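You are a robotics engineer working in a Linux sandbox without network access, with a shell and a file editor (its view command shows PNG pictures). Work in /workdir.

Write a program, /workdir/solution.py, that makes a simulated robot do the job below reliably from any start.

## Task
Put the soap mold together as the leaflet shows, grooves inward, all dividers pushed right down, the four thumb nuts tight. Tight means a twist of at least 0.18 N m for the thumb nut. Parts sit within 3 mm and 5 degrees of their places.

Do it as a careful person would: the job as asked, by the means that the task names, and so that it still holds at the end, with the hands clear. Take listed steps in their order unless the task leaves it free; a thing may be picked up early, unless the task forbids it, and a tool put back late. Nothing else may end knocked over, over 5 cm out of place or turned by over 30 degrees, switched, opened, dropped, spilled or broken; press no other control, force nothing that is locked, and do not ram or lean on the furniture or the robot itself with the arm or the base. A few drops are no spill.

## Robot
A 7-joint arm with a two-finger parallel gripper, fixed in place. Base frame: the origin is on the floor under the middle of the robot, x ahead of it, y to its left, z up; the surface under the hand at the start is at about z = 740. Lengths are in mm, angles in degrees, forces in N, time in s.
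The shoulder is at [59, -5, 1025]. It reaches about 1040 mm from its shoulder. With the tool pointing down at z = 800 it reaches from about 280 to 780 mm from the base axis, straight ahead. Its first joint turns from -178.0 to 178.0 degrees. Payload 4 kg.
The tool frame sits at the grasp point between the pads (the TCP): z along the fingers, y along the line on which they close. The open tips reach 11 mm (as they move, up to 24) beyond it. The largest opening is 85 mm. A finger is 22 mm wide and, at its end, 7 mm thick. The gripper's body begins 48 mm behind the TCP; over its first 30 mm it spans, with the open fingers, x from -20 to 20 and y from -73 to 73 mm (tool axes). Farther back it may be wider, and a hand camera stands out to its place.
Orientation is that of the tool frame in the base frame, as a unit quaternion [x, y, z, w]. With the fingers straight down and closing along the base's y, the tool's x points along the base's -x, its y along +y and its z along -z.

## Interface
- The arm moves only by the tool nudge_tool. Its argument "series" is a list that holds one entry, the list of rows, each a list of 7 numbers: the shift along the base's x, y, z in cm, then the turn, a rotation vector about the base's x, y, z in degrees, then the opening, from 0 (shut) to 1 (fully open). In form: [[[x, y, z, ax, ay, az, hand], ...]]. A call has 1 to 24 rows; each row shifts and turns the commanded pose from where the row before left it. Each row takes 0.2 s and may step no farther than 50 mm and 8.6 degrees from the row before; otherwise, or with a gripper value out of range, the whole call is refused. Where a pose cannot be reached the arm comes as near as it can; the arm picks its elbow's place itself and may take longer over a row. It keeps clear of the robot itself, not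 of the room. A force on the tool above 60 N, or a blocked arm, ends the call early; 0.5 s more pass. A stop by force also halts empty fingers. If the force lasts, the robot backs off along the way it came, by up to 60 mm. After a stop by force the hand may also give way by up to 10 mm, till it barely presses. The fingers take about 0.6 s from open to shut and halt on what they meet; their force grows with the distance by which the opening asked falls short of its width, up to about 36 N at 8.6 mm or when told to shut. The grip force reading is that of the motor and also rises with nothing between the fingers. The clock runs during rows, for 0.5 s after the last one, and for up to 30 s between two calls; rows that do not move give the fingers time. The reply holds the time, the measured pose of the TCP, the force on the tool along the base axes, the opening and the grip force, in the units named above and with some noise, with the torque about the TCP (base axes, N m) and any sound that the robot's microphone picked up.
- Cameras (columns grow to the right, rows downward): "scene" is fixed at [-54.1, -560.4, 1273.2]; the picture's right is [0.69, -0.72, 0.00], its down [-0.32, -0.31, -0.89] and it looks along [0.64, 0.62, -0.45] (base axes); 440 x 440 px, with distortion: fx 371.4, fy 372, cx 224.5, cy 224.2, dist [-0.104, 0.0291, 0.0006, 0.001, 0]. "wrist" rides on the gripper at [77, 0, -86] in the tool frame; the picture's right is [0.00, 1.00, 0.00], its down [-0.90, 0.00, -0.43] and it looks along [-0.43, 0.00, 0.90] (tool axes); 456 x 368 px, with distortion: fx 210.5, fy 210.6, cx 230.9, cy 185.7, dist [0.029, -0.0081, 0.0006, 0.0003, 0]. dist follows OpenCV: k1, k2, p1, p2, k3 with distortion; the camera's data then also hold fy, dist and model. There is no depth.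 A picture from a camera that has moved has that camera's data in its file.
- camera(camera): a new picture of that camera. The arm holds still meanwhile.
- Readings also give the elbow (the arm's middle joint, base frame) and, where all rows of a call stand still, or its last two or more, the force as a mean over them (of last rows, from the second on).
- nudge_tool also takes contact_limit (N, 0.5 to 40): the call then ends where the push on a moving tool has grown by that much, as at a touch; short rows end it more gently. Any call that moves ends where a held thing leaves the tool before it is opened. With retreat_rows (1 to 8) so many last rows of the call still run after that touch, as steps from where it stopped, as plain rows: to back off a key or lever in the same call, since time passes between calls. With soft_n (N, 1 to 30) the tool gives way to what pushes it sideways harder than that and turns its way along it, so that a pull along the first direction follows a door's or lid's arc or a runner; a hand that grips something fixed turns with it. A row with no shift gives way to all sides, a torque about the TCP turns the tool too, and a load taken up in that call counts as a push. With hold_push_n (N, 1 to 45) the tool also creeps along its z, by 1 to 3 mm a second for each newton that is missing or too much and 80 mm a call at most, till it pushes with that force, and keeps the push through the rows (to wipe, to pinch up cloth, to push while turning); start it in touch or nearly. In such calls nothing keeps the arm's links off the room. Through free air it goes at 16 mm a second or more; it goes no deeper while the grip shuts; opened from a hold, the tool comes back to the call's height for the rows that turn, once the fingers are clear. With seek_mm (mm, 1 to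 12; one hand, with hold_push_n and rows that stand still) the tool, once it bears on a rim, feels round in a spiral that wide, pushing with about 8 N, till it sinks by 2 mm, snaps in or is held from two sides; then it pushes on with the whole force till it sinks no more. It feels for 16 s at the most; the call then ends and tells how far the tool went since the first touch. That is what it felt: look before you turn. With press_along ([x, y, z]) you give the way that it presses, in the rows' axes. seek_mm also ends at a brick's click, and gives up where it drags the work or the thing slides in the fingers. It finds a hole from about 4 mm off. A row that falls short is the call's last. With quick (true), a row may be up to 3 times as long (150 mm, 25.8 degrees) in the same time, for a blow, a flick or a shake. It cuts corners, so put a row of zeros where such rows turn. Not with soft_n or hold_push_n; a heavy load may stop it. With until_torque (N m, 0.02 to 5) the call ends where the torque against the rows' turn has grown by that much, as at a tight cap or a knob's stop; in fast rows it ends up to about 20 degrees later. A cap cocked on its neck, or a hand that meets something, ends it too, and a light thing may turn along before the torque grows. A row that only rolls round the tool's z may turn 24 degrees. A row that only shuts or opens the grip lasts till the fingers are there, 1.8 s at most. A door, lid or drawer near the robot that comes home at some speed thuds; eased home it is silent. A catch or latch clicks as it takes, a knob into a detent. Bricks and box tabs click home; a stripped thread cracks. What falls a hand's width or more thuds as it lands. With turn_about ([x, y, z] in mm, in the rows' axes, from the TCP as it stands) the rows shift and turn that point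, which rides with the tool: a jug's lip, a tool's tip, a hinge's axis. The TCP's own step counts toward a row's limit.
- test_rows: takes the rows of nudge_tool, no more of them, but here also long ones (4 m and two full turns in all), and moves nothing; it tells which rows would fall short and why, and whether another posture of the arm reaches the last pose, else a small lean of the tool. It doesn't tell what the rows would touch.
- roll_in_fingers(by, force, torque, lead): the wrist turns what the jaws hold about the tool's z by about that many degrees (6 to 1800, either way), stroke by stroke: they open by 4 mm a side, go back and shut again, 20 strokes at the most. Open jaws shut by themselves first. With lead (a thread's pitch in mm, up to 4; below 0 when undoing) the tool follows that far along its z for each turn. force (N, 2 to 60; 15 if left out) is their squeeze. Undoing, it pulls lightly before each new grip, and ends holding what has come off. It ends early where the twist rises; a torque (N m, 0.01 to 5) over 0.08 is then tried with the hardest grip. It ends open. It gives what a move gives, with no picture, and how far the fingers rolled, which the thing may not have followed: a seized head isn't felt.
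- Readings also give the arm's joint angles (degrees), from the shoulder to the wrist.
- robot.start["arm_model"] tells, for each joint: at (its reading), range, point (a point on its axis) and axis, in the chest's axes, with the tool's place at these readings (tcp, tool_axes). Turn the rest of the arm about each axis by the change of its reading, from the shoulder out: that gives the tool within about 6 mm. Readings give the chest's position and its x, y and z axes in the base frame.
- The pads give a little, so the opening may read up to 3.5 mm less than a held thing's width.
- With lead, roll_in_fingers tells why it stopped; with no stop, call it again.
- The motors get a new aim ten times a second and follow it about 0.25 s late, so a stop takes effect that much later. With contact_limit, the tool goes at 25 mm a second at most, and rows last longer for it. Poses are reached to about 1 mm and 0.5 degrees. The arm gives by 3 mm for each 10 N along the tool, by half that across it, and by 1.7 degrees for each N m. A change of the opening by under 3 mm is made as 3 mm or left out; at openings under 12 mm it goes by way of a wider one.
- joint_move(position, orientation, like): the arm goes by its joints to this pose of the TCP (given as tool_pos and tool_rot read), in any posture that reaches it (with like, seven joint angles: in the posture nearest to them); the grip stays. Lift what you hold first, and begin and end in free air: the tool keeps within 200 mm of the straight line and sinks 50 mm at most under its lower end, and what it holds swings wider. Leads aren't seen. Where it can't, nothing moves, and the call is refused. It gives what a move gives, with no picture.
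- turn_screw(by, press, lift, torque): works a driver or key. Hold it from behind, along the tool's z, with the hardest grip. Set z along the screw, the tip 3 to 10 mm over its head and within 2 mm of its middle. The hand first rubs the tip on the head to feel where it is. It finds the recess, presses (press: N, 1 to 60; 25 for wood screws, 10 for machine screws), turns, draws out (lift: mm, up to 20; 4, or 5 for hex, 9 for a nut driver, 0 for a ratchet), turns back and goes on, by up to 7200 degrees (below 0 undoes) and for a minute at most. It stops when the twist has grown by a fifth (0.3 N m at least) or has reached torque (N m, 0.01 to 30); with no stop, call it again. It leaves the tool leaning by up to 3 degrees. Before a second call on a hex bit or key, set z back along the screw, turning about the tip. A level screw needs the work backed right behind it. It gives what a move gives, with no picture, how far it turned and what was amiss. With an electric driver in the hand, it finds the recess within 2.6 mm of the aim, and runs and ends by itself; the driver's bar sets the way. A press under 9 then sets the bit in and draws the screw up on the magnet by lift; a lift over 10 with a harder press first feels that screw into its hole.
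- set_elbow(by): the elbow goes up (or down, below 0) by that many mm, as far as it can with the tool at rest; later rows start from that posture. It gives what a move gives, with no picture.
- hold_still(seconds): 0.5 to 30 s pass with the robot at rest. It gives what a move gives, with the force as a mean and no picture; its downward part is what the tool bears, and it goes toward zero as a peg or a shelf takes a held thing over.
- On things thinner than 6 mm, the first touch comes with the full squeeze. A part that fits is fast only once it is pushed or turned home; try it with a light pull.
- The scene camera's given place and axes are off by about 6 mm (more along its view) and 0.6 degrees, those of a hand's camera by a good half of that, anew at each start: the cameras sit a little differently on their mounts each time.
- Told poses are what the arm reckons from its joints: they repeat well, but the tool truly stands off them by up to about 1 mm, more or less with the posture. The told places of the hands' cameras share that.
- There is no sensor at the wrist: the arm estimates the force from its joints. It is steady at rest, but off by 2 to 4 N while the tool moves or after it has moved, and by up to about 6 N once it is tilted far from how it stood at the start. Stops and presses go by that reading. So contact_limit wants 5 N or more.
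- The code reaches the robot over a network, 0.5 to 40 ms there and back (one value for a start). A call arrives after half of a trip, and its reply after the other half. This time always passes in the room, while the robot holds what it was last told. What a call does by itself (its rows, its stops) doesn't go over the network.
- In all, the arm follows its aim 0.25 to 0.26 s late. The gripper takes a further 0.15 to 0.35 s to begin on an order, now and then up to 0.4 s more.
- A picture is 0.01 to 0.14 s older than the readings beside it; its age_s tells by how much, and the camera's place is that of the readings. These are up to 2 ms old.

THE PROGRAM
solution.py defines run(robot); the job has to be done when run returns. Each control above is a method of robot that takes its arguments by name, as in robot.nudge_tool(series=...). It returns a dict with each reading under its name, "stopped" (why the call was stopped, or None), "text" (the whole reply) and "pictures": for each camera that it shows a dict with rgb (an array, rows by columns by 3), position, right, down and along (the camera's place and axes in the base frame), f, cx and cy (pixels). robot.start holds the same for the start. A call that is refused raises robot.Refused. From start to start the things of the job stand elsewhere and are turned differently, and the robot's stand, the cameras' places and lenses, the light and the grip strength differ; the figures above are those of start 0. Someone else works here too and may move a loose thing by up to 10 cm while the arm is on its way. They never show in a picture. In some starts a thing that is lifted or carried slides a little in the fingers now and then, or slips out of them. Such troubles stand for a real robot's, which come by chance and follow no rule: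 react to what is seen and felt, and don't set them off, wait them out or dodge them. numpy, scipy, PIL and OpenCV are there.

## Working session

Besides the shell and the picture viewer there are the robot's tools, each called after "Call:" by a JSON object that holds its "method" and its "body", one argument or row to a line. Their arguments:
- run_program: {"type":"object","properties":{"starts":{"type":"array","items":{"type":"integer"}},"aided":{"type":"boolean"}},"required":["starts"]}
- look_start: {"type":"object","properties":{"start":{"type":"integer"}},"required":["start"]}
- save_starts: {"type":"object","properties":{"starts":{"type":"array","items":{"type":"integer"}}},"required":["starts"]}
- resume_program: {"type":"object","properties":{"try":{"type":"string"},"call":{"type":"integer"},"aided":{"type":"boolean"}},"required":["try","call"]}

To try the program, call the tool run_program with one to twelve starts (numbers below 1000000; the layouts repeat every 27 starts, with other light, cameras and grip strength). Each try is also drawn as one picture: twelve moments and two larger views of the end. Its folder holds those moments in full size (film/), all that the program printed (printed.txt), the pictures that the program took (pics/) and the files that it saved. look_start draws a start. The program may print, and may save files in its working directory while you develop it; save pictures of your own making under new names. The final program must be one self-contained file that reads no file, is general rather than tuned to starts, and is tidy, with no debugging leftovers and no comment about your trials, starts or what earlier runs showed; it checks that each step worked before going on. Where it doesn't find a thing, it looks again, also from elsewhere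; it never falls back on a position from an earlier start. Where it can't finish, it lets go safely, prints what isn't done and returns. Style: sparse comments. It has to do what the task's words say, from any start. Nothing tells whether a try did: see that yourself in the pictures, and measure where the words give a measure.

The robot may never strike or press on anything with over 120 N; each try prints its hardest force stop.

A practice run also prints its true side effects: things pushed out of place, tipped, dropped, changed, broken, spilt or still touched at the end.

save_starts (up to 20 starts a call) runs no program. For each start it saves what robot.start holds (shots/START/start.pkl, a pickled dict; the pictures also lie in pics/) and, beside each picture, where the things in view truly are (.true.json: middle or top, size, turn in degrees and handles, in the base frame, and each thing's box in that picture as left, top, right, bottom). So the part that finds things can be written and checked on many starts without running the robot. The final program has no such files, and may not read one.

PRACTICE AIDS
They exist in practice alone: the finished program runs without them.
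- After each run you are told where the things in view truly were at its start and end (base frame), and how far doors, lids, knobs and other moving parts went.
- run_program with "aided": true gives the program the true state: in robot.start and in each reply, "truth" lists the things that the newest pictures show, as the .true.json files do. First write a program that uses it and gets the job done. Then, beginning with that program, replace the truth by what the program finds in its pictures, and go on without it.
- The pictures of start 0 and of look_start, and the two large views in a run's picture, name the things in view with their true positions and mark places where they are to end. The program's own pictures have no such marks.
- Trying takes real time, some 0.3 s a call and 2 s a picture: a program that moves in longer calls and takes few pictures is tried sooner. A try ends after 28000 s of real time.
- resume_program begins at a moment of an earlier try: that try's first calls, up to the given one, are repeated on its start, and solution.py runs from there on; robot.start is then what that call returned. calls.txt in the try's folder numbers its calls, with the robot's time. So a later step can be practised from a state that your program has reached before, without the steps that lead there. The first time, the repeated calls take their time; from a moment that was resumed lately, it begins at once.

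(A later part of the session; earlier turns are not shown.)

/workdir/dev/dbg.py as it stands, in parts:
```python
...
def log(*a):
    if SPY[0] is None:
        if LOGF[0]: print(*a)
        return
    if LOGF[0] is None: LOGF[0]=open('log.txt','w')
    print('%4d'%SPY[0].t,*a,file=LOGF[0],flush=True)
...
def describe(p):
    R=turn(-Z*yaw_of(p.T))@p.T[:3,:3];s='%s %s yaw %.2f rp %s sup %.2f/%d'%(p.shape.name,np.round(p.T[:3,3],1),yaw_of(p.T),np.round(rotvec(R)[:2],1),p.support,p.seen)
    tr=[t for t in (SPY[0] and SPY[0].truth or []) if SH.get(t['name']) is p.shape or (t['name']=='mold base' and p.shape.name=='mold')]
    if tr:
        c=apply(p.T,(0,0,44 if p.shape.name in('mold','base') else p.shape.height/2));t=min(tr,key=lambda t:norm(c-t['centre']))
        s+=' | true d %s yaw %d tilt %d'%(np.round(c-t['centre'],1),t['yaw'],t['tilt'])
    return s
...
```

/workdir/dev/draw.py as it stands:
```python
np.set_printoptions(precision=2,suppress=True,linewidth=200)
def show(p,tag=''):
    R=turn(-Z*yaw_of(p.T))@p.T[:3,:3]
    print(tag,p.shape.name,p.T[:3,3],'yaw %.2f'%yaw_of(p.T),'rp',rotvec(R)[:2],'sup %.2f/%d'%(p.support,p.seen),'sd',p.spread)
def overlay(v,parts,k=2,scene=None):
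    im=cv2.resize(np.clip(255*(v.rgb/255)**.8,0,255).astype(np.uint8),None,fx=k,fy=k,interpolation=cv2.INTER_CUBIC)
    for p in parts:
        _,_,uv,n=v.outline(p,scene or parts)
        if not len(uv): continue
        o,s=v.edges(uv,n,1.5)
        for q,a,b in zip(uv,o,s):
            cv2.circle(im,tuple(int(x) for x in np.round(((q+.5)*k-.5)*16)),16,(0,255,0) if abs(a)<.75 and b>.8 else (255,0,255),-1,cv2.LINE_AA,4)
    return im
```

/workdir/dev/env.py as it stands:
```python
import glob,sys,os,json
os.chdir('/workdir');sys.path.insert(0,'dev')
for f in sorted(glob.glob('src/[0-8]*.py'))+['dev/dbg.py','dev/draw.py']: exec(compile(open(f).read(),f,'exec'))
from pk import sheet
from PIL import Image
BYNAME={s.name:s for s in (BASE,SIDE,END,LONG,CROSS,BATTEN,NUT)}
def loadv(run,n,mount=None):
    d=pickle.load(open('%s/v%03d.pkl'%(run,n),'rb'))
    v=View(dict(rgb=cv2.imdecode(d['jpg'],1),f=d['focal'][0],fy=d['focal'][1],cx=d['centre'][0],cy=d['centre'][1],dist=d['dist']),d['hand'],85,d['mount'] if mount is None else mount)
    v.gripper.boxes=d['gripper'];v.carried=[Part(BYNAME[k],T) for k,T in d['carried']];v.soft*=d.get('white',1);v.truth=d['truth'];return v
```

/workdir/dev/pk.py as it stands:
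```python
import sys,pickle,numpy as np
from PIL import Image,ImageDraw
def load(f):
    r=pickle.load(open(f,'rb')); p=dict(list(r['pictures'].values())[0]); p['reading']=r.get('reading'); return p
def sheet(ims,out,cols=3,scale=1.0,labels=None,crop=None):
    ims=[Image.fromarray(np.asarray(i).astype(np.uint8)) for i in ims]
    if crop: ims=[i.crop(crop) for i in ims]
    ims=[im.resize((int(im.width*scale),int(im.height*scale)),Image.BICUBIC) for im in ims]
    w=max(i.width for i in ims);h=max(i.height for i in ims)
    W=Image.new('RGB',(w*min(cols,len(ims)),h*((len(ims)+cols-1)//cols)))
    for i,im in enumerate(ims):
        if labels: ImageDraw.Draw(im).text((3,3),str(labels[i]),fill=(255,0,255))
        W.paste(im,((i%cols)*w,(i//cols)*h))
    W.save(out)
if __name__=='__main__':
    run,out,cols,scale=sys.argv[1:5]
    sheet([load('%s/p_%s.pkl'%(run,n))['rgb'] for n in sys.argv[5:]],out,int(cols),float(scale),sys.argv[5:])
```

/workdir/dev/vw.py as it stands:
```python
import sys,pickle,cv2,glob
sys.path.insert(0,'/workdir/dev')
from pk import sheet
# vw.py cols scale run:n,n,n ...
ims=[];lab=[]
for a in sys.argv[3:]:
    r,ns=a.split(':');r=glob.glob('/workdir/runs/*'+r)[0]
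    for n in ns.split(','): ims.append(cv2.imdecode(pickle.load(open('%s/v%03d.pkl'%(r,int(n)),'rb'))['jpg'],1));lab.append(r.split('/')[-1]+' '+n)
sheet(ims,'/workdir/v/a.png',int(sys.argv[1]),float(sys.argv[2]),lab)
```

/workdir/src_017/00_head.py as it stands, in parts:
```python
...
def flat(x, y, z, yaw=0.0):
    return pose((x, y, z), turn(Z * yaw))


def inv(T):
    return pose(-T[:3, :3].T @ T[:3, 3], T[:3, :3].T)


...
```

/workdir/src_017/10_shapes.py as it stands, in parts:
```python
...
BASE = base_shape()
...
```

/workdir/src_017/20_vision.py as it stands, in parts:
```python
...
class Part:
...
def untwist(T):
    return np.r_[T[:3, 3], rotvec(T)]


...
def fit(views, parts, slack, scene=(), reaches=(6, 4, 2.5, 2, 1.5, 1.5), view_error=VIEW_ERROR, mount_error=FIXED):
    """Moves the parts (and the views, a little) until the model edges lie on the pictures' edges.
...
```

```bash
cd /workdir; for s in 4 10 14; do echo == $s; grep -E "roll|cinch|screwed|TROUBLE|LAG|FAILED" runs/019_start$s/log.txt | sed "s/{'name.*'yaw': //; s/, 'tilt.*//; s/the twist at the wrist rose to the torque asked for/TW/" | cut -c1-220; done; for s in 5 6; do echo == $s;  grep -E "TROUBLE|LAG|FAILED|DROP" runs/019_start$s/log.txt | cut -c1-150 | head -20; done
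```

```text
== 4
  64 TROUBLE a part slipped out of the fingers
 412   roll 720 720.0 None [448.1 301.2 850.3] 179.9076205869838 [63.6, 41.4, 41.6, 94.8, -31.4, 55.8, -153.0]
 473   roll 720 720.0 None [448.5 301.2 852.8] -127.51245068684929 [55.2, 38.3, 27.1, 93.7, -19.6, 53.1, -110.4]
 533   roll 720 720.0 None [448.5 301.7 849.9] -116.75658143682924 [52.7, 38.2, 23.0, 93.4, -16.7, 52.4, -102.0]
 557   cinch 7 [27.2, 27.2, 26.8, 26.5, 25.9, 25.9, 25.9, 25.9, 25.9, 25.9, 25.9, 25.9, 26.5, 26.8, 27.5, 28.1, 28.1, 28.1, 27.5, 27.2, 26.5] yaw 28.0
 558   screwed 0.0 True
 639   roll 720 720.0 None [651.9  58.4 849.2] 179.3230468340322 [25.8, 52.9, 42.1, 70.8, -34.6, 68.1, -158.0]
 701   roll 720 720.0 None [651.8  57.9 852.8] -123.79133142661769 [20.1, 50.1, 28.7, 69.5, -22.3, 65.6, -108.7]
 761   roll 720 720.0 None [652.2  57.9 850.1] -114.89752331858121 [19.1, 50.4, 26.5, 68.6, -20.2, 65.9, -101.2]
 783   cinch 7 [26.5, 25.9, 25.9, 25.9, 25.9, 25.9, 25.9, 25.9, 25.9, 25.9, 26.5, 26.8, 27.5, 28.1, 28.1, 28.1, 27.5, 26.8, 25.9] yaw 51.0
 784   screwed 0.0 True
 813   cinch 7 [27.5, 26.8, 26.5, 25.9, 26.8, 27.5, 27.5, 28.1, 28.1, 27.5, 27.2, 26.5] yaw 27.0
 815   screwed 0.1825290945978395 True
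 837   cinch 7 [25.9, 25.9, 26.8, 27.5, 27.5, 28.1, 28.1, 27.5, 27.2, 26.5] yaw 50.0
 838   screwed 0.18253045207188734 True
== 10
 167 TROUBLE the nut is not where it was
 574   roll 720 720.0 None [535.2 247.1 852.4] 179.73071305177064 [53.8, 47.8, 47.2, 84.8, -36.3, 63.3, -152.0]
 636   roll 720 720.0 None [535.  247.4 851.9] -128.51185769031144 [44.7, 43.4, 29.3, 84.4, -22.0, 58.1, -110.9]
 697   roll 720 720.0 None [535.  247.  851.5] -117.6084351223998 [42.9, 43.0, 26.3, 84.1, -19.9, 57.8, -101.8]
 720   cinch 7 [27.5, 27.5, 27.2, 26.9, 25.9, 25.9, 25.9, 25.9, 25.9, 25.9, 25.9, 25.9, 26.2, 27.2, 27.5, 28.2, 28.2, 27.5, 27.5, 26.9] yaw 109.0
 721   screwed 0.0 True
 814   roll 720 720.0 None [712.9 -15.7 850.7] -0.7880794321272901 [-1.6, 57.4, -0.7, 49.5, 1.1, 73.5, -1.1]
 875   roll 720 720.0 None [713.7 -15.7 851.1] -0.8915024653797445 [-1.1, 58.0, -0.1, 48.0, 1.1, 75.0, -1.1]
 945   roll 720 719.0 TW [714.  -15.5 851.6] -1.0646828230632366 [-0.7, 57.6, 0.2, 48.8, 1.3, 74.1, -1.3]
 964   cinch 7 [27.5, 28.2, 28.2, 27.5, 27.2, 26.2, 25.9, 25.9, 25.9, 25.9, 26.2, 26.9, 27.5, 28.2, 28.2, 28.2, 27.5, 27.2, 26.2] yaw -136.0
 965   screwed 0.002777777777777768 True
 994   cinch 7 [27.5, 26.9, 25.9, 26.2, 26.9, 27.5, 28.2, 28.2, 28.2, 27.5, 27.2, 25.9] yaw 108.0
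 995   screwed 1.1161112641235604 True
1018   cinch 7 [26.2, 25.9, 26.9, 27.2, 27.5, 28.2, 28.2, 27.5, 27.2, 26.2] yaw -137.0
1020   screwed 1.2161117938125017 True
== 14
 396   roll 720 720.0 None [507.7 174.4 851.4] -179.10004426624474 [46.9, 40.7, 42.5, 96.6, -33.2, 56.2, -150.4]
 457   roll 720 720.0 None [507.8 175.3 852.3] -129.2814238907771 [39.5, 37.1, 29.2, 97.1, -23.2, 51.3, -109.0]
 519   roll 720 720.0 None [507.6 175.3 851.7] -120.65127882115043 [38.8, 36.4, 28.1, 98.1, -23.1, 49.7, -100.6]
 543   cinch 7 [27.6, 27.6, 27.6, 27.6, 27.3, 26.5, 26.0, 26.0, 26.0, 26.0, 26.0, 26.0, 26.0, 26.5, 27.3, 27.6, 28.1, 28.1, 28.1, 27.6, 26.8] yaw -173.0
 544   screwed 0.0 True
 627   roll 720 720.0 None [691.9 -82.7 852.2] 179.90904849754213 [8.7, 57.7, 40.3, 57.5, -34.0, 74.5, -161.6]
 689   roll 720 720.0 None [692.3 -83.4 851.6] -118.2777116439404 [2.9, 56.0, 26.0, 55.6, -21.9, 72.9, -106.4]
 749   roll 720 720.0 None [693.2 -82.6 849.3] -111.98565695053213 [1.7, 56.6, 23.9, 54.1, -20.7, 73.9, -101.2]
 774   cinch 7 [28.1, 28.1, 28.1, 28.1, 28.1, 27.6, 27.6, 26.8, 26.0, 26.0, 26.0, 26.0, 26.0, 26.5, 26.8, 27.3, 27.6, 28.1, 28.1, 27.6, 27.3, 26.5] yaw 155.0
 775   screwed 0.0 True
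 805   cinch 7 [28.1, 27.6, 26.8, 26.0, 26.5, 26.8, 27.6, 28.1, 28.1, 28.1, 27.6, 27.3, 26.5] yaw -174.0
 806   screwed 0.04205140077431224 True
 833   cinch 7 [28.1, 27.6, 27.3, 26.8, 26.0, 26.5, 27.3, 27.6, 28.1, 28.1, 27.6, 27.6, 26.8] yaw 154.0
 834   screwed 0.3420522902187031 True
== 5
 178    FAILED {'name': 'grooved side', 'centre': [507.0, 93.0, 832.0], 'size': [300.0, 20.0, 45.0], 'yaw': 91.0, 'tilt': 4, 'foot_top_z': [800.0, 864
 274 TROUBLE the side is not where it was
 366 TROUBLE a part slipped out of the fingers
 436    FAILED {'name': 'mold end', 'centre': [599.0, 210.0, 831.0], 'size': [173.0, 10.0, 45.0], 'yaw': -178.0, 'tilt': 2, 'foot_top_z': [805.0, 857.
 504    FAILED {'name': 'mold end', 'centre': [596.0, 209.0, 832.0], 'size': [173.0, 10.0, 45.0], 'yaw': -178.0, 'tilt': 2, 'foot_top_z': [807.0, 857.
 556    FAILED {'name': 'mold end', 'centre': [595.0, 210.0, 831.0], 'size': [173.0, 10.0, 45.0], 'yaw': -177.0, 'tilt': 3, 'foot_top_z': [804.0, 857.
 624    FAILED {'name': 'mold end', 'centre': [592.0, 208.0, 832.0], 'size': [173.0, 10.0, 45.0], 'yaw': -177.0, 'tilt': 2, 'foot_top_z': [806.0, 857.
 629 TROUBLE the end does not go in
 676    FAILED {'name': 'mold end', 'centre': [601.0, -8.0, 824.0], 'size': [173.0, 10.0, 45.0], 'yaw': 4.0, 'tilt': 8, 'foot_top_z': [789.0, 858.0]} 
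 728    FAILED {'name': 'mold end', 'centre': [599.0, -20.0, 822.0], 'size': [173.0, 10.0, 45.0], 'yaw': 3.0, 'tilt': 10, 'foot_top_z': [785.0, 859.0]
 789    FAILED {'name': 'mold end', 'centre': [601.0, -20.0, 831.0], 'size': [173.0, 10.0, 45.0], 'yaw': 3.0, 'tilt': 2, 'foot_top_z': [805.0, 857.0]}
 843    FAILED {'name': 'mold end', 'centre': [597.0, -21.0, 832.0], 'size': [173.0, 10.0, 45.0], 'yaw': 3.0, 'tilt': 2, 'foot_top_z': [806.0, 857.0]}
 847 TROUBLE the end does not go in
 892    FAILED {'name': 'mold end', 'centre': [596.0, -8.0, 828.0], 'size': [173.0, 10.0, 45.0], 'yaw': 3.0, 'tilt': 5, 'foot_top_z': [798.0, 857.0]} 
 944    FAILED {'name': 'mold end', 'centre': [591.0, -23.0, 831.0], 'size': [173.0, 10.0, 45.0], 'yaw': 3.0, 'tilt': 2, 'foot_top_z': [805.0, 857.0]}
1002    FAILED {'name': 'mold end', 'centre': [594.0, -23.0, 831.0], 'size': [173.0, 10.0, 45.0], 'yaw': 2.0, 'tilt': 2, 'foot_top_z': [805.0, 857.0]}
1054    FAILED {'name': 'mold end', 'centre': [589.0, -23.0, 831.0], 'size': [173.0, 10.0, 45.0], 'yaw': 2.0, 'tilt': 2, 'foot_top_z': [805.0, 857.0]}
1065 TROUBLE the end does not go in
1110 DROP long divider 2 [567.42 -96.47 879.11] 109 [([564.0, -103.0, 772.0], 0.0, 4), ([565.0, -142.0, 771.0], 0.0, 0)]
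1133 DROP long divider 9 [559.5    4.75 878.28] 116 [([564.0, -105.0, 772.0], 0.0, 3), ([566.0, -24.0, 784.0], 55.0, 95)]
== 6
 232    LAG [-1.25 -0.91 -3.71 -0.34  0.21  0.02]
 337    LAG [-0.73 -0.87 -3.81  0.04  0.21  0.23]
 378    FAILED {'name': 'mold end', 'centre': [590.0, 77.0, 814.0], 'size': [173.0, 10.0, 45.0], 'yaw': -1.0, 'tilt': 14, 'foot_top_z': [771.0, 856.0]
 417    FAILED {'name': 'mold end', 'centre': [590.0, 76.0, 821.0], 'size': [173.0, 10.0, 45.0], 'yaw': -1.0, 'tilt': 9, 'foot_top_z': [785.0, 857.0]}
 468    FAILED {'name': 'mold end', 'centre': [591.0, 76.0, 812.0], 'size': [173.0, 10.0, 45.0], 'yaw': -1.0, 'tilt': 16, 'foot_top_z': [767.0, 857.0]
 511    FAILED {'name': 'mold end', 'centre': [592.0, 76.0, 811.0], 'size': [173.0, 10.0, 45.0], 'yaw': -1.0, 'tilt': 15, 'foot_top_z': [767.0, 856.0]
 516 TROUBLE the end does not go in
 539    LAG [ 0.37 -1.07 -4.21  0.01 -0.14  0.19]
 594    FAILED {'name': 'mold end', 'centre': [596.0, 74.0, 822.0], 'size': [173.0, 10.0, 45.0], 'yaw': 0.0, 'tilt': 9, 'foot_top_z': [786.0, 857.0]} 
 679 DROP long divider 6 [623.98  68.61 879.27] 81 [([607.0, 31.0, 798.0], 20.0, 90), ([625.0, -45.0, 771.0], 0.0, 0)]
 703 DROP long divider 10 [584.81 122.59 879.13] 88 [([607.0, 31.0, 798.0], 20.0, 90), ([582.0, 131.0, 805.0], 42.0, 90)]
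 728 DROP cross divider 10 [595.41 192.55 877.43] 95 [([597.0, 226.0, 773.0], 9.0, 80), ([625.0, -121.0, 771.0], 0.0, 0), ([625.0, -159.0, 771.0], 0.0
 753 DROP cross divider 10 [597.69 228.23 878.09] 102 [([597.0, 227.0, 772.0], 9.0, 81), ([609.0, 230.0, 780.0], -45.0, 79), ([625.0, -159.0, 771.0], 
 776 DROP cross divider 3 [617.91 -95.4  879.56] 109 [([597.0, 227.0, 772.0], 9.0, 81), ([609.0, 230.0, 780.0], -45.0, 79), ([621.0, -158.0, 771.0], 0
```

```bash
cd /workdir && grep -vE "TEXT (taken|joints)|      view" runs/019_start5/log.txt | awk '$1<275' | grep -vE "cand|feel" | cut -c1-175 | head -70
```

```text
  24 base base [600.2  96.4 749.1] yaw -88.80 rp [-0.   0.1] sup 0.71/1599 | true d [0.2 0.4 0.1] yaw -90 tilt 0 mount [-0.62  0.85 -2.85 -0.23 -0.01 -1.21]
  38   loose end [563.4 406.4 750.3] yaw -179.38 rp [-0.7  0.4] sup 0.49/802 | true d [-1.8  0.2  1.8] yaw 180 tilt 0
  38   loose end [561.8 451.8 750.8] yaw 0.92 rp [0.6 1.3] sup 0.44/563 | true d [-2.7  0.6  2.3] yaw 0 tilt 0
  38   loose long divider [ 564.4 -141.3  749.1] yaw 1.28 rp [0.  0.3] sup 0.52/558 | true d [-0.4  0.7  0.6] yaw 0 tilt 0
  38   loose long divider [ 563.9 -103.5  749.6] yaw 0.91 rp [ 0.3 -0.3] sup 0.46/802 | true d [-1.2  0.4  1.1] yaw 0 tilt 0
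  38   loose cross divider [ 569.5 -178.4  747. ] yaw 0.06 rp [-0.1 -1.4] sup 0.57/390 | true d [ 4.   1.6 -1.5] yaw 0 tilt 0
  38   loose cross divider [ 568.1 -254.5  748.7] yaw 1.19 rp [1.7 0.1] sup 0.54/402 | true d [3.2 0.8 0.2] yaw 0 tilt 0
  38   loose cross divider [ 567.8 -217.5  748.7] yaw 1.17 rp [ 0.2 -0. ] sup 0.51/450 | true d [2.8 0.4 0.2] yaw 0 tilt 0
  38   loose side [561.2 297.2 749.3] yaw -178.35 rp [-0.8 -0.7] sup 0.59/1378 | true d [-3.5  0.9  0.8] yaw 180 tilt 0
  38   loose side [642.5 351.6 749.1] yaw 5.72 rp [ 0.8 -0.5] sup 0.46/885 | true d [0.3 3.2 0.6] yaw 5 tilt 0
  38   loose batten [585.3 569.5 745.1] yaw 171.24 rp [6.9 0.3] sup 0.74/504 | true d [-1.6  1.1  0.1] yaw 80 tilt 8
  38   loose batten [ 498.3 -335.2  749.1] yaw 6.80 rp [0.2 0.2] sup 0.77/370 | true d [ 2.3 -2.2  0.1] yaw -84 tilt 0
  38   loose nut [376.6 174.3 740. ] yaw 0.00 rp [0.1 0. ] sup 0.62/347 | true d [-2.4 -3.7  0.5] yaw -30 tilt 0
  38   loose nut [387.2  -9.6 753.8] yaw 104.64 rp [ 0.3 89. ] sup 0.42/242 | true d [ 0.3 -3.4  3.9] yaw 166 tilt 18
  38   loose nut [391.8  54.3 753.2] yaw 30.00 rp [-127.6    0.1] sup 0.41/371 | true d [-0.7 -1.4  1.2] yaw -116 tilt 44
  38   loose nut [334.6 366.5 756.9] yaw 89.39 rp [154.1   1.8] sup 0.68/113 | true d [-103.2  110.    -2.8] yaw -143 tilt 0
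  52   near side [561.4 296.5 753.4] yaw 1.18 rp [0.3 0.8] sup 0.56/356 | true d [-3.3  0.4  4.9] yaw 180 tilt 0
  52   level side [560.9 296.7 751.9] yaw 1.17 rp [0.4 0.8] sup 0.61/356 | true d [-3.8  0.5  3.4] yaw 180 tilt 0 5
  52   plan [35.   0.  35.6  0.   0.   0. ] 36.0 0 False
  55   above side [561.5 294.8 751.6] yaw 1.39 rp [0.4 0.8] sup 0.41/114 | true d [-3.1 -1.3  3.1] yaw 180 tilt 0
  55   found side [560.8 296.6 751. ] yaw 1.17 rp [0.4 0.7] sup 0.46/470 | true d [-3.9  0.5  2.5] yaw 180 tilt 0
  60   gripped [596.7 297.4 786.6] err [0.45 0.31 0.43] [-0.17  0.16 -0.02] F [-1.6, -1.7, 0.8] [0.13, -0.39, 0.15] w 20.0 29.1 
  66    true {'name': 'grooved side', 'centre': [508.0, 78.0, 902.0], 'size': [300.0, 20.0, 45.0], 'yaw': 91.0, 'tilt': 1, 'foot_top_z': [878.0, 926.0]} mine [507.7   81.78 90
  66   stayed mold [600.6  97.6 749.1] yaw -88.99 rp [-0.  0.] sup 0.77/140 | true d [0.6 1.6 0.1] yaw -90 tilt 0 moved [-1.17  0.49 -0.01 -0.    0.02 -0.18]
  70    settle [ 0.07 -0.61 -3.56  0.24 -0.24 -0.1 ] slid 3.8 F [-2.  -2.5 12.3]
 161     step 58.0 lag [ 0.02 -1.71] F [1.6 2.1 0.6]
 169     step 39.0 lag [0.8  1.64] F [-2.2  1.5  3.1]
 171     sink (0, 0) level 39.9 lag [0. 0.] F [-1.3  1.1  0.5]
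 174     sink (0, 0.6) level 39.7 lag [0. 0.] F [-0.8  1.9  1.2]
 176     sink (0, -0.6) level 39.4 lag [0. 0.] F [-0.5  1.9 -0.3]
 178     sink (0.7, 0) level 39.7 lag [0. 0.] F [-0.6  1.5 -0.9]
 178    FAILED {'name': 'grooved side', 'centre': [507.0, 93.0, 832.0], 'size': [300.0, 20.0, 45.0], 'yaw': 91.0, 'tilt': 4, 'foot_top_z': [800.0, 864.0]} mine [506.54  96.63 
 185   track mold [599.   95.7 749. ] yaw -88.63 rp [ 0. -0.] sup 0.64/703 | true d [2.  1.7 0. ] yaw -89 tilt 0 moved [ 0.68 -1.19 -0.04  0.02 -0.    0.18]
 185    base base [598.9  95.7 749. ] yaw -88.62 rp [0. 0.] sup 0.64/697 | true d [ 1.9  1.7 -0. ] yaw -89 tilt 0
 185    high
 189    true {'name': 'grooved side', 'centre': [508.0, 78.0, 902.0], 'size': [300.0, 20.0, 45.0], 'yaw': 91.0, 'tilt': 0, 'foot_top_z': [879.0, 925.0]} mine [507.69  81.14 90
 189   stayed mold [598.2  96.  749. ] yaw -88.37 rp [-0.  0.] sup 0.77/156 | true d [ 1.2  1.9 -0. ] yaw -89 tilt 0 moved [-0.31 -0.61 -0.   -0.    0.02  0.25]
 193    settle [-0.1  -1.37 -1.22 -0.29 -0.1   0.67] slid 4.9 F [-0.2  0.6 12.7]
 233     step 58.0 lag [0.61 0.31] F [-2.2  0.8  1.4]
 251     step 39.0 lag [-0.05  0.36] F [ 0.1  1.8 -0.6]
 256     sink (0, 0) level -0.1 lag [2.43 5.39] F [-1.8 -1.2  7.7]
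 257     press level -0.1 lag [10. 10.] F [-5.8 -1.3 22.1]
 267   track mold [598.4  94.8 749. ] yaw -88.02 rp [-0.1  0. ] sup 0.72/966 | true d [0.5 0.8 0. ] yaw -89 tilt 0 moved [ 0.88 -0.43  0.04 -0.06  0.03  0.6 ]
 267    base base [598.5  94.8 749. ] yaw -88.06 rp [-0.  0.] sup 0.68/538 | true d [0.5 0.8 0. ] yaw -89 tilt 0
 267    high 0.1/0.71
 271   near side [641.  351.7 747.6] yaw 6.07 rp [ 1.8 -1. ] sup 0.56/399 | true d [-1.4  2.9 -0.9] yaw 5 tilt 0
 271   level side [641.1 351.7 747.6] yaw 6.01 rp [ 2.  -0.6] sup 0.56/396 | true d [-1.1  2.9 -0.9] yaw 5 tilt 0 5
 271   plan [35.   0.  35.6  0.   0.   0. ] 36.0 0 False
 274   above side [641.8 350.6 747.6] yaw 6.43 rp [ 2.  -0.6] sup 0.27/114 | true d [-0.3  1.8 -0.9] yaw 5 tilt 0
 274 TROUBLE the side is not where it was
```

```bash
cd /workdir && grep -vE "TEXT (taken|joints)|      view" runs/019_start6/log.txt | awk '$1>=325 && $1<420' | cut -c1-190 | head -60
```

```text
 332   track mold [591.  192.  749.2] yaw -91.26 rp [0.1 0.1] sup 0.79/1601 | true d [-1.1 -0.1  0.2] yaw -91 tilt 0 moved [ 0.92  0.51  0.08  0.12  0.12 -0.1 ]
 332    base base [590.8 192.7 749.1] yaw -91.08 rp [0. 0.] sup 0.72/384 | true d [-1.2  0.7  0.1] yaw -91 tilt 0
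 332    high 0.4/0.91 -1.0/0.95 0.9/0.81
 337    LAG [-0.73 -0.87 -3.81  0.04  0.21  0.23]
 339   near end [622.5 549.1 747.8] yaw -0.38 rp [0.8 1. ] sup 0.64/322 | true d [-0.1  0.8 -0.7] yaw 0 tilt 0
 339     cand end [622.9 547.7 747. ] yaw -0.44 rp [0.7 0.4] sup 0.50/324 | true d [ 0.  -0.6 -1.5] yaw 0 tilt 0
 339     cand end [650.  549.3 745.6] yaw 178.43 rp [-0.8 -0.9] sup 0.37/296 | true d [27.3  1.  -2.9] yaw 0 tilt 0
 339     cand end [593.1 550.5 746.5] yaw -2.03 rp [0.3 1.9] sup 0.33/242 | true d [-29.2   2.4  -2. ] yaw 0 tilt 0
 339     cand end [675.4 547.5 743.6] yaw -1.24 rp [-0.6 -0.1] sup 0.43/215 | true d [52.3 -0.2 -4.9] yaw 0 tilt 0
 339     cand end [569.5 548.7 746.5] yaw -2.53 rp [-0.3 -1.6] sup 0.35/281 | true d [-54.1   0.9  -2. ] yaw 0 tilt 0
 339   level end [623.  548.3 748.9] yaw -0.30 rp [0. 0.] sup 0.73/304 | true d [0.  0.3 0.4] yaw 0 tilt 0 0.3
 339   plan [ -3.4    0.    38.33   0.   -20.     0.  ] 26.0 0 False
 342   above end [623.2 548.9 749.5] yaw -0.33 rp [0. 0.] sup 0.89/86 | true d [0.2 0.9 1. ] yaw 0 tilt 0
 342   found end [623.3 548.9 749.1] yaw -0.30 rp [ 0.1 -0. ] sup 0.79/390 | true d [0.3 0.9 0.6] yaw 0 tilt 0
 347   gripped [620.3 548.8 787.4] err [ 0.37 -0.06 -0.05] [-0.16  0.08  0.17] F [1.8, -1.4, -0.9] [0.27, 0.32, 0.29] w 10.0 22.6 
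 352    true {'name': 'mold end', 'centre': [588.0, 89.0, 879.0], 'size': [173.0, 10.0, 45.0], 'yaw': -1.0, 'tilt': 0, 'foot_top_z': [856.0, 901.0]} mine [588.89  88.93 878.71]
 352   stayed mold [591.6 194.  749.1] yaw -91.09 rp [0. 0.] sup 0.84/267 | true d [-0.4  2.   0.1] yaw -91 tilt 0 moved [-1.38  0.79  0.03  0.01  0.   -0.  ]
 356    settle [-0.69  0.27  0.14 -0.03  0.11  0.1 ] slid -0.2 F [ 0.1  0.  11. ]
 362     feel 45.0 0 -3.3 [-1.2  0. ] lag [-0.67 -0.14] F [1.3 0.  1.5]
 363     feel 45.0 0 -6.0 [-1.2  0. ] lag [ 0.05 -0.05] F [ 2.1 -1.4  0.8]
 365     feel 45.0 1 -3.3 [1.2 0. ] lag [0.02 1.54] F [4.1 0.1 2.3]
 366     feel 45.0 1 -6.0 [1.2 0. ] lag [0.25 0.93] F [7.  0.1 0.4]
 367     step 33.0 lag [1.02 1.36] F [5.8 1.  1.5]
 370     sink (0, 0) level 26.8 lag [0. 0.] F [ 2.1  2.1 -1.8]
 372     sink (0, 0.6) level 27.0 lag [0. 0.] F [ 1.2  0.4 -0.4]
 375     sink (0, -0.6) level 19.8 lag [0. 0.] F [1.7 1.3 0.3]
 378     sink (0.7, 0) level 21.2 lag [0. 0.] F [-0.2  1.5  2.6]
 378    FAILED {'name': 'mold end', 'centre': [590.0, 77.0, 814.0], 'size': [173.0, 10.0, 45.0], 'yaw': -1.0, 'tilt': 14, 'foot_top_z': [771.0, 856.0]} mine [589.71  76.73 810.78]
 383   track mold [592.1 191.9 748.9] yaw -91.26 rp [-0.1  0.1] sup 0.64/1859 | true d [ 0.1 -0.2 -0.1] yaw -91 tilt 0 moved [ 0.77  1.33 -0.16 -0.08  0.05 -0.18]
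 383    base base [592.8 192.2 748.9] yaw -91.23 rp [-0. -0.] sup 0.86/424 | true d [ 0.8  0.2 -0.1] yaw -91 tilt 0
 383    high 1.9/0.82 0.3/0.85 0.5/0.89
 391    settle [ 0.33  1.36  2.47  0.01 -0.07  0.09] slid -2.7 F [-2.1 -2.6 12. ]
 397    true {'name': 'mold end', 'centre': [588.0, 89.0, 878.0], 'size': [173.0, 10.0, 45.0], 'yaw': -1.0, 'tilt': 1, 'foot_top_z': [855.0, 901.0]} mine [589.69  89.4  877.53]
 397   stayed mold [593.4 193.4 748.9] yaw -91.10 rp [-0.  0.] sup 0.88/345 | true d [ 1.4  1.4 -0.1] yaw -91 tilt 0 moved [-1.22  0.56  0.   -0.03  0.01  0.13]
 402     feel 45.0 1 -3.3 [1.2 0. ] lag [-0.32  1.05] F [ 3.1 -1.4  2.8]
 403     feel 45.0 1 -6.0 [1.2 0. ] lag [-0.24  0.98] F [ 3.9 -1.2  2.7]
 406     feel 45.0 0 -3.3 [-1.2  0. ] lag [-0.97 -0.26] F [ 1.2 -0.8  0.1]
 406     feel 45.0 0 -6.0 [-1.2  0. ] lag [-0.82 -0.01] F [ 1.   0.4 -0.5]
 408     step 33.0 lag [-0.17  1.32] F [1.9 0.1 1.6]
 410     sink (0, 0) level 28.7 lag [0. 0.] F [ 1.   0.9 -0.4]
 413     sink (0, 0.6) level 28.9 lag [0. 0.] F [-1.4  0.2  0.6]
 415     sink (0, -0.6) level 29.2 lag [0. 0.] F [-3.5  0.6  1. ]
 417     sink (0.7, 0) level 28.9 lag [0. 0.] F [-1.1  1.1  0.3]
 417    FAILED {'name': 'mold end', 'centre': [590.0, 76.0, 821.0], 'size': [173.0, 10.0, 45.0], 'yaw': -1.0, 'tilt': 9, 'foot_top_z': [785.0, 857.0]} mine [591.35  76.26 818.34]
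```

```bash
cd /workdir && cat > dev/t22.py <<'E'
import glob,re,sys,numpy as np,collections
np.set_printoptions(precision=2,suppress=True,linewidth=200)
ok=collections.defaultdict(list);bad=[];cnt=collections.defaultdict(list)
for f in sorted(sum((glob.glob('runs/%s_*/log.txt'%r) for r in sys.argv[1:]),[])):
    if '019_start5' in f: continue
    cur={};nf=0
    for l in open(f):
        m=re.search(r'found (\w+)',l)
        if m: shape=m.group(1)
        m=re.search(r'gripped.* w [\d.]+ ([\d.]+)',l)
        if m: g=float(m.group(1))
        m=re.search(r'feel ([\d.]+) (\d) (\S+) \[(.*?)\] lag \[(.*?)\] F \[(.*?)\]',l)
        if m:
            i=int(m.group(2));lag=np.array(m.group(5).split(),float);F=np.array(m.group(6).split(),float)
            k=(m.group(1),i)
            if m.group(3)=='-3.3': cur[k]=[];nf+=1
            cur.setdefault(k,[]).append((lag[i],lag[i]-lag[1-i],F[2]))
        if ' press level' in l and float(l.split('level')[1].split()[0])<1.5:
            for j,(k,v) in enumerate(cur.items()): ok[shape,j%2].append((g,*np.max(v,0)))
            cnt[shape].append(nf);cur={};nf=0
        if 'FAILED' in l:
            bad.append((f[5:16],shape,g,nf,[np.round(np.array(v)[:,:2],1).tolist() for v in cur.values()]));cur={};nf=0
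for k,v in sorted(ok.items()):
    v=np.array(v);print(k,len(v),'lag',np.percentile(v[:,1],[50,90,100]),'diff',np.percentile(v[:,2],[50,75,90,100]),'Fz',np.percentile(v[:,3],[50,90,100]))
for k,v in cnt.items(): print(k,sorted(v))
for b in bad: print(*b)
E
python3 dev/t22.py 017 019; grep -h "mount" runs/01[0-9]_start5/log.txt | cut -c1-200; for d in runs/017_* runs/019_*; do grep -h mount $d/log.txt | sed 's/.*sup/sup/'; done
```

```text
('batten', 0) 52 lag [0.2  0.97 1.58] diff [0.27 0.64 0.99 1.59] Fz [0.7  2.29 3.7 ]
('batten', 1) 52 lag [0.48 1.26 1.52] diff [0.97 1.29 1.66 2.22] Fz [0.6 2.4 3.9]
('cross', 0) 30 lag [0.27 0.68 1.1 ] diff [0.34 0.7  0.76 1.36] Fz [0.4  1.75 2.8 ]
('cross', 1) 30 lag [0.26 0.99 1.21] diff [0.33 0.86 1.18 1.52] Fz [0.8  1.71 2.  ]
('end', 0) 26 lag [0.15 0.71 1.59] diff [0.28 0.89 1.25 1.76] Fz [-0.15  0.9   1.6 ]
('end', 1) 26 lag [0.31 0.8  1.16] diff [0.39 0.77 1.27 1.5 ] Fz [0.1  1.35 1.9 ]
('long', 0) 20 lag [-0.03  0.54  1.09] diff [0.04 0.68 1.03 1.4 ] Fz [0.6  1.32 2.7 ]
('long', 1) 20 lag [0.42 1.02 1.26] diff [0.52 1.02 1.76 2.11] Fz [0.5  1.63 2.1 ]
('side', 0) 64 lag [0.18 0.71 1.16] diff [0.64 1.23 2.04 3.02] Fz [-1.    0.37  1.1 ]
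('side', 1) 64 lag [0.4  1.16 1.5 ] diff [0.69 1.32 2.06 2.56] Fz [-1.3 -0.1  1.3]
side [4, 4, 4, 4, 4, 4, 4, 4, 4, 4, 4, 4, 4, 4, 4, 4, 4, 4, 4, 4, 4, 4, 4, 4, 4, 4, 4, 4, 5, 5, 10, 20]
end [2, 2, 2, 2, 2, 2, 2, 2, 2, 2, 2, 2, 2, 2, 2, 2, 2, 2, 2, 2, 2, 2, 2, 3, 6, 8]
long [2, 2, 2, 2, 2, 2, 2, 2, 2, 2, 2, 2, 2, 2, 2, 2, 2, 2, 2, 3]
cross [2, 2, 2, 2, 2, 2, 2, 2, 2, 2, 2, 2, 2, 2, 2, 2, 2, 2, 2, 2, 2, 2, 2, 2, 2, 2, 2, 3, 3, 3]
batten [4, 4, 4, 4, 4, 4, 4, 4, 4, 4, 4, 4, 4, 4, 5, 5, 6, 7, 7, 8, 8, 9, 10, 12, 20, 26]
017_start18 end 23.7 2 [[[-0.4, 0.3], [0.3, 0.2]], [[0.3, 0.4], [0.3, -0.4]]]
017_start18 cross 20.2 0 []
017_start2/ batten 44.5 34 [[[0.8, 0.5], [0.4, 0.9]], [[-0.8, 0.3], [0.6, 0.7]], [[0.4, 0.6], [1.0, 0.3]], [[1.4, 2.4], [2.6, 3.3]]]
017_start20 batten 41.1 34 [[[-0.2, -1.2], [-0.4, -1.3]], [[0.7, 0.8], [0.8, 1.2]], [[-0.5, -1.6], [0.2, -1.4]], [[2.4, 2.6]]]
017_start21 cross 28.7 2 [[[-0.3, -0.0], [0.4, 0.1]], [[0.6, 0.6], [0.9, 1.0]]]
017_start21 batten 31.7 36 [[[0.4, 0.3], [0.3, 0.1]], [[0.3, 1.3], [-0.4, -0.0]], [[0.7, -0.3], [1.4, -0.5]], [[1.8, 3.4]]]
017_start4/ end 25.5 2 [[[-0.4, -0.1], [-0.4, -0.8]], [[0.5, 1.4], [0.7, 0.7]]]
017_start4/ end 24.7 11 [[[-0.7, -0.5], [0.2, -0.2]], [[0.8, 0.6], [1.0, 0.8]]]
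017_start4/ long 21.9 12 [[[-0.0, -0.2], [0.1, -0.4]], [[1.6, 2.4], [3.5, 3.5]]]
017_start7/ batten 40.0 34 [[[0.5, -0.4], [-0.1, -1.4]], [[1.0, 1.0], [1.0, 1.1]], [[1.1, -0.4], [0.4, -1.0]], [[2.3, 3.2]]]
019_start6/ end 22.6 2 [[[-0.7, -0.5], [0.0, 0.1]], [[1.5, 1.5], [0.9, 0.7]]]
019_start6/ end 22.6 2 [[[1.0, 1.4], [1.0, 1.2]], [[-1.0, -0.7], [-0.8, -0.8]]]
019_start6/ end 22.6 2 [[[0.5, 0.4], [0.3, 1.1]], [[0.8, 0.5], [0.7, 0.4]]]
019_start6/ end 22.6 2 [[[1.0, 1.4], [0.7, 1.4]], [[-0.1, -0.1], [-0.6, -0.6]]]
019_start6/ end 22.8 7 [[[-0.4, -1.2], [0.3, -0.3]], [[1.3, 1.3], [0.9, 1.1]]]
  24 base base [600.2  96.4 749.1] yaw -88.80 rp [-0.   0.1] sup 0.71/1599 | true d [0.2 0.4 0.1] yaw -90 tilt 0 mount [-0.62  0.85 -2.85 -0.23 -0.01 -1.21]
sup 0.80/1635 | true d [ 0.7 -0.5 -0. ] yaw 90 tilt 0 mount [ 2.15 -3.37  1.9  -0.56 -0.16  0.45]
sup 0.82/1631 | true d [ 0.2 -0.1 -0. ] yaw -90 tilt 0 mount [  2.8   -2.94 -11.31  -0.59   0.03  -0.71]
sup 0.75/1581 | true d [0.6 0.  0. ] yaw -90 tilt 0 mount [-2.61 -1.26 -3.48 -0.    0.11  0.02]
sup 0.78/1596 | true d [ 0.9  0.2 -0.1] yaw 89 tilt 0 mount [-0.02 -0.47 -4.51 -0.67 -0.24 -0.11]
sup 0.72/1559 | true d [ 0.6 -0.5 -0. ] yaw -90 tilt 0 mount [ 1.68  3.8   0.14 -0.15  0.37 -0.21]
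sup 0.80/1546 | true d [ 0.6 -0.7 -0. ] yaw 91 tilt 0 mount [ 1.77  1.98 -4.34 -0.4   0.37 -0.15]
sup 0.77/1560 | true d [ 1.7 -0.4  0.1] yaw -90 tilt 0 mount [ 1.98 -1.29  0.98 -0.3  -0.04 -0.02]
sup 0.79/1686 | true d [0.8 0.3 0.1] yaw -90 tilt 0 mount [-1.73  0.27  3.23 -0.02  0.03 -0.47]
sup 0.74/1617 | true d [ 0.1  0.  -0.1] yaw 95 tilt 0 mount [ -1.55  -0.41 -10.25   0.14   0.14   0.33]
sup 0.68/1706 | true d [-0.3 -0.3 -0. ] yaw -90 tilt 0 mount [-0.19 -3.21 -0.99 -0.14 -0.21 -0.2 ]
sup 0.73/1575 | true d [0.9 0.1 0. ] yaw -92 tilt 0 mount [-0.81 -0.53 -9.53 -0.24  0.1   0.23]
sup 0.66/1544 | true d [0.6 0.1 0.1] yaw -89 tilt 0 mount [-1.95  1.16  0.42 -0.05  0.23  0.21]
sup 0.78/1644 | true d [ 0.5  0.2 -0. ] yaw -90 tilt 0 mount [ 1.96 -4.08 -1.51 -0.36 -0.03  0.17]
sup 0.82/1631 | true d [ 0.5 -0.  -0. ] yaw -90 tilt 0 mount [  1.76  -3.11 -11.55  -0.59   0.15  -0.49]
sup 0.74/1566 | true d [ 0.3  0.2 -0. ] yaw -90 tilt 0 mount [-1.76 -0.85 -1.37 -0.39 -0.04  0.05]
sup 0.71/1627 | true d [0.5 0.3 0. ] yaw -90 tilt 0 mount [-3.5   0.59 -0.98  0.35 -0.05  0.04]
sup 0.71/1557 | true d [-1.  -0.4 -0. ] yaw -92 tilt 0 mount [-1.94  3.34 -6.83  0.37  0.25 -0.05]
sup 0.75/1615 | true d [ 0.  -0.1 -0. ] yaw 95 tilt 0 mount [ -1.23  -0.25 -10.23   0.16   0.09   0.24]
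sup 0.71/1599 | true d [0.2 0.4 0.1] yaw -90 tilt 0 mount [-0.62  0.85 -2.85 -0.23 -0.01 -1.21]
sup 0.74/1573 | true d [ 0.3  0.5 -0. ] yaw -90 tilt 0 mount [ 1.04 -0.56 -3.48  0.05 -0.35  0.23]
sup 0.66/1655 | true d [ 0.3 -0.9 -0. ] yaw -90 tilt 0 mount [-1.54  3.49 -2.92  0.08 -0.3   0.22]
sup 0.73/1571 | true d [ 0.4  0.2 -0.1] yaw -90 tilt 0 mount [ 2.8  -0.16  1.53 -0.37 -0.23 -0.18]
```

```bash
cd /workdir && for s in 2 21; do grep -vE "TEXT (taken|joints)|      view" runs/017_start$s/log.txt | grep -B52 "FAILED.*batten" | grep -E "feel|step|settle|FAILED" | cut -c1-210 | (head -16; echo ...; tail -2); done; grep -vE "TEXT (taken|joints)|      view" runs/017_start4/log.txt | grep -B22 "FAILED.*long" | cut -c1-200
```

```text
 559     feel 25.0 1 -3.3 [0. 0.] lag [-1.09 -0.76] F [ 4.7 -1.5  0.1]
 560     feel 25.0 1 -6.0 [0. 0.] lag [-0.1   0.61] F [ 3.8 -1.4  0.7]
 562     step 13.0 lag [-0.3   0.05] F [ 4.1 -1.7  1.1]
 565     feel 6.0 0 -3.3 [0. 0.] lag [ 0.41 -0.14] F [ 1.4 -0.9  2.7]
 566     feel 6.0 0 -5.0 [0. 0.] lag [1.05 0.78] F [ 0.9 -0.8  2.3]
 568     feel 6.0 1 -3.3 [0. 0.] lag [3.35 4.32] F [ 1.9 -1.4  7. ]
 571     feel 6.0 1 -3.3 [1.3 0. ] lag [3.51 3.67] F [-0.3 -2.2  8. ]
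 573     feel 6.0 1 -3.3 [-0.65  1.13] lag [2.95 3.92] F [ 3.9 -1.8  7.5]
 576     feel 6.0 1 -3.3 [-0.65 -1.13] lag [2.55 3.88] F [ 3.6 -1.8  7. ]
 578     feel 6.0 1 -3.3 [0.65 1.13] lag [2.26 3.57] F [ 1.8 -1.6  7. ]
 581     feel 6.0 1 -3.3 [-1.3  0. ] lag [2.81 2.97] F [ 4.7 -0.1  6. ]
 583     feel 6.0 1 -3.3 [ 0.65 -1.13] lag [1.5  3.98] F [ 1.8 -1.5  7. ]
 586     feel 6.0 1 -3.3 [2.08 1.2 ] lag [-0.85  0.48] F [ 1.2 -0.5  1.7]
 587     feel 6.0 1 -5.0 [2.08 1.2 ] lag [0.14 1.66] F [ 1.4 -1.4  3.9]
 589     feel 6.0 1 -3.3 [-2.08  1.2 ] lag [0.04 1.73] F [ 6.8 -1.7  2.3]
 592     feel 6.0 1 -3.3 [-0.  -2.4] lag [-0.26  0.9 ] F [3.2 0.5 3.7]
...
 728    settle [-0.55 -1.33 -0.49 -0.12 -0.04 -0.05] slid 0.6 F [-2.2 -1.4  8.9]
 736     feel 25.0 1 -3.3 [0. 0.] lag [0.15 0.45] F [-0.3 -2.6  0.7]
 737     feel 25.0 1 -6.0 [0. 0.] lag [0.27 0.33] F [-1.5 -3.1  1.9]
 739     feel 25.0 0 -3.3 [0. 0.] lag [ 0.27 -1.07] F [-1.1 -1.9  0. ]
 740     feel 25.0 0 -6.0 [0. 0.] lag [-0.4  -0.39] F [-0.7 -2.4 -1.2]
 742     step 13.0 lag [-0.12 -0.48] F [ 0.4 -1.7  1.4]
 745     feel 6.0 1 -3.3 [0. 0.] lag [2.98 4.02] F [-2.2 -2.2  8.7]
 747     feel 6.0 1 -3.3 [1.3 0. ] lag [0.32 2.09] F [ 0.5 -3.2  2.8]
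 750     feel 6.0 1 -3.3 [-0.65  1.13] lag [1.07 0.73] F [-4.3 -0.9  2.1]
 750     feel 6.0 1 -5.0 [-0.65  1.13] lag [1.84 1.36] F [-5.4 -0.8  5.2]
 753     feel 6.0 0 -3.3 [-0.65  0.  ] lag [2.03 0.16] F [ 1.  -1.6  3. ]
 756     feel 6.0 0 -3.3 [-1.95  0.  ] lag [ 2.29 -0.51] F [-2.7 -1.6  3.8]
 758     feel 6.0 0 -3.3 [0.   1.13] lag [ 1.63 -0.25] F [ 1.8 -1.   2.8]
 761     feel 6.0 0 -3.3 [ 0.   -1.13] lag [1.37 0.22] F [ 2.1 -2.3  3.5]
 761     feel 6.0 0 -5.0 [ 0.   -1.13] lag [2.18 0.8 ] F [ 1.5 -2.3  5.4]
 764     feel 6.0 0 -3.3 [-1.3   1.13] lag [ 1.78 -0.61] F [-3.2 -1.7  4.5]
...
 481     feel 45.0 0 -6.0 [-1.  0.] lag [0.09 0.52] F [-1.  -0.9  0. ]
 484     feel 45.0 1 -3.3 [1. 0.] lag [-0.    1.41] F [-1.  -3.5  3.7]
 485     feel 45.0 1 -6.0 [1. 0.] lag [1.01 2.59] F [ 0.2 -3.1  4.3]
 487     feel 45.0 1 -3.3 [1.8 0.5] lag [-0.45  1.05] F [ 1.2 -3.1  0.5]
 488     feel 45.0 1 -6.0 [1.8 0.5] lag [0.7 2.7] F [ 1.1 -3.1  1.4]
 490     feel 45.0 1 -3.3 [ 1.8 -0.5] lag [-0.95  1.15] F [ 0.6 -3.   0.1]
 491     feel 45.0 1 -6.0 [ 1.8 -0.5] lag [0.53 2.46] F [-0.3 -3.2  2.4]
 493     feel 45.0 1 -3.3 [2.8 0. ] lag [-1.11  1.51] F [-1.1 -4.7  2.1]
 494     feel 45.0 1 -6.0 [2.8 0. ] lag [0.01 2.77] F [-0.5 -5.6  3.1]
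 497     feel 45.0 1 -3.3 [2. 2.] lag [-0.52  1.32] F [ 1.5 -4.4  2.9]
 497     feel 45.0 1 -6.0 [2. 2.] lag [0.87 2.52] F [ 0.2 -4.9  5.4]
 500     feel 45.0 1 -3.3 [ 2. -2.] lag [-1.21  1.4 ] F [ 0.3 -4.   1.8]
 501     feel 45.0 1 -6.0 [ 2. -2.] lag [0.01 2.77] F [ 1.4 -3.2  2.7]
 503     feel 45.0 1 -3.3 [3.8 0.5] lag [-1.09  1.68] F [-1.  -6.5  1.4]
 506     feel 45.0 1 -3.3 [ 3.2 -2. ] lag [-1.11  1.49] F [ 1.  -5.5 -1. ]
 506     feel 45.0 1 -6.0 [ 3.2 -2. ] lag [-0.15  2.93] F [ 1.1 -5.4  1.6]
 509     feel 45.0 1 -3.3 [3.2 2. ] lag [-0.89  1.08] F [ 1.6 -5.6 -0.3]
 509     feel 45.0 1 -6.0 [3.2 2. ] lag [0.3  2.48] F [ 1.3 -5.7  1.9]
 512     feel 45.0 1 -3.3 [0. 0.] lag [-0.37  1.15] F [ 0.  -1.4  0.5]
 513     feel 45.0 1 -6.0 [0. 0.] lag [1.59 2.  ] F [-0.6 -2.5  2.7]
 515     feel 45.0 1 -3.3 [4.8 0. ] lag [-0.81  1.59] F [ 0.4 -7.8  0.1]
 516     feel 45.0 1 -6.0 [4.8 0. ] lag [0.05 3.51] F [ 0.2 -8.1  1.5]
 516    FAILED {'name': 'long divider', 'centre': [526.0, 178.0, 830.0], 'size': [226.0, 4.0, 45.0], 'yaw': 95.0, 'tilt': 2, 'foot_top_z': [804.0, 857.0]} mine [526.22 175.98 830.32]
```

```bash
cd /workdir && cat > dev/t23.py <<'E'
exec(open('/workdir/dev/env.py').read())
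LOGF[0]=True
run=sys.argv[1]
head=[l for l in open(run+'/log.txt')][:14]
for l in head:
    if 'cand' in l: print(l,end='')
for sel in ([1,2,3,4,5],[2,3,4,5]):
  for yaw0 in (-90,-88):
    vs=[loadv(run,n) for n in sel];m=vs[0].mount.copy();m0=m.copy();told=[v.hand for v in vs]
    for v in vs: v.mount=m
    t=[t for t in vs[-1].truth if t['name']=='mold base'][0]
    b=Part(BASE,flat(t['centre'][0],t['centre'][1],749,yaw0))
    fit(vs,[b],(20,20,.2,.05,.05,10),reaches=(10,7,4,3,2,1.5,1.5),mount_error=(4,4,4,.5,.5,.5))
    print(describe(b),untwist(inv(m0)@m))
    for v,T in zip(vs,told): print('   ',untwist(inv(T)@v.hand),[ (t['centre'],t['yaw']) for t in v.truth if t['name']=='mold base'])
E
python3 dev/t23.py runs/019_start5
```

```text
   8     cand base [603.3  94.7 746.4] yaw -90.16 rp [ 0.6 -0.3] sup 0.83/418 | true d [ 2.8 -1.1 -2.6] yaw -90 tilt 0
   8     cand base [603.5 119.8 745.6] yaw -90.02 rp [1.  0.5] sup 0.46/419 | true d [ 2.7 23.4 -3.4] yaw -90 tilt 0
   8     cand base [603.5  70.9 745.7] yaw -90.04 rp [0.4 0.4] sup 0.45/417 | true d [  3.2 -25.4  -3.3] yaw -90 tilt 0
base [600.2  96.8 749. ] yaw -88.87 rp [-0.   0.1] sup 0.76/1593 [-1.11  0.63 -3.13 -0.32 -0.02 -1.11]
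    [-0.09  0.13 -0.16 -0.01 -0.01 -0.03] [([600.0, 96.0, 793.0], -90.0)]
    [-0.07 -0.03 -0.26  0.01 -0.03 -0.04] [([600.0, 96.0, 793.0], -90.0)]
    [-0.06 -0.25  0.17  0.01 -0.   -0.02] [([600.0, 96.0, 793.0], -90.0)]
    [ 0.01  0.08 -0.27 -0.    0.01 -0.01] [([600.0, 96.0, 793.0], -90.0)]
    [0.21 0.06 0.5  0.   0.04 0.1 ] [([600.0, 96.0, 793.0], -90.0)]
base [600.1  97.  749. ] yaw -88.99 rp [-0.  0.] sup 0.78/1595 [-0.85 -0.03 -3.2  -0.47 -0.11 -0.97]
    [ 0.05  0.18 -0.08 -0.02  0.   -0.04] [([600.0, 96.0, 793.0], -90.0)]
    [ 0.1  -0.08 -0.31  0.02 -0.01 -0.05] [([600.0, 96.0, 793.0], -90.0)]
    [-0.25 -0.2   0.13  0.01 -0.02  0.01] [([600.0, 96.0, 793.0], -90.0)]
    [-0.06 -0.06 -0.58  0.02 -0.    0.01] [([600.0, 96.0, 793.0], -90.0)]
    [ 0.17  0.14  0.83 -0.02  0.03  0.07] [([600.0, 96.0, 793.0], -90.0)]
base [600.1  96.7 749. ] yaw -89.05 rp [-0.   0.1] sup 0.73/1173 [-1.13  1.3  -2.8  -0.14 -0.05 -0.93]
    [-0.11 -0.17 -0.34  0.02 -0.04 -0.04] [([600.0, 96.0, 793.0], -90.0)]
    [-0.   -0.12  0.02 -0.   -0.01 -0.03] [([600.0, 96.0, 793.0], -90.0)]
    [-0.14  0.14 -0.18 -0.01  0.01 -0.04] [([600.0, 96.0, 793.0], -90.0)]
    [ 0.25  0.15  0.48 -0.    0.04  0.1 ] [([600.0, 96.0, 793.0], -90.0)]
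base [600.1  96.9 749. ] yaw -89.21 rp [-0.   0.1] sup 0.76/1176 [-1.04  0.12 -3.08 -0.43 -0.15 -0.72]
    [ 0.12 -0.11 -0.29  0.02 -0.01 -0.07] [([600.0, 96.0, 793.0], -90.0)]
    [-0.23 -0.02  0.09 -0.   -0.03 -0.01] [([600.0, 96.0, 793.0], -90.0)]
    [-0.08 -0.06 -0.65  0.03 -0.    0.  ] [([600.0, 96.0, 793.0], -90.0)]
    [ 0.2   0.19  0.83 -0.04  0.03  0.07] [([600.0, 96.0, 793.0], -90.0)]
```

```bash
cd /workdir && grep -E " view " runs/019_start5/log.txt | awk '$1>40 && $1<70' ; python3 dev/vw.py 3 1.2 019_start5:1,5,13,14,15,16
```

```text
  50       view 13 call 26
  52       view 14 call 28
  55       view 15 call 30
  66       view 16 call 36
```

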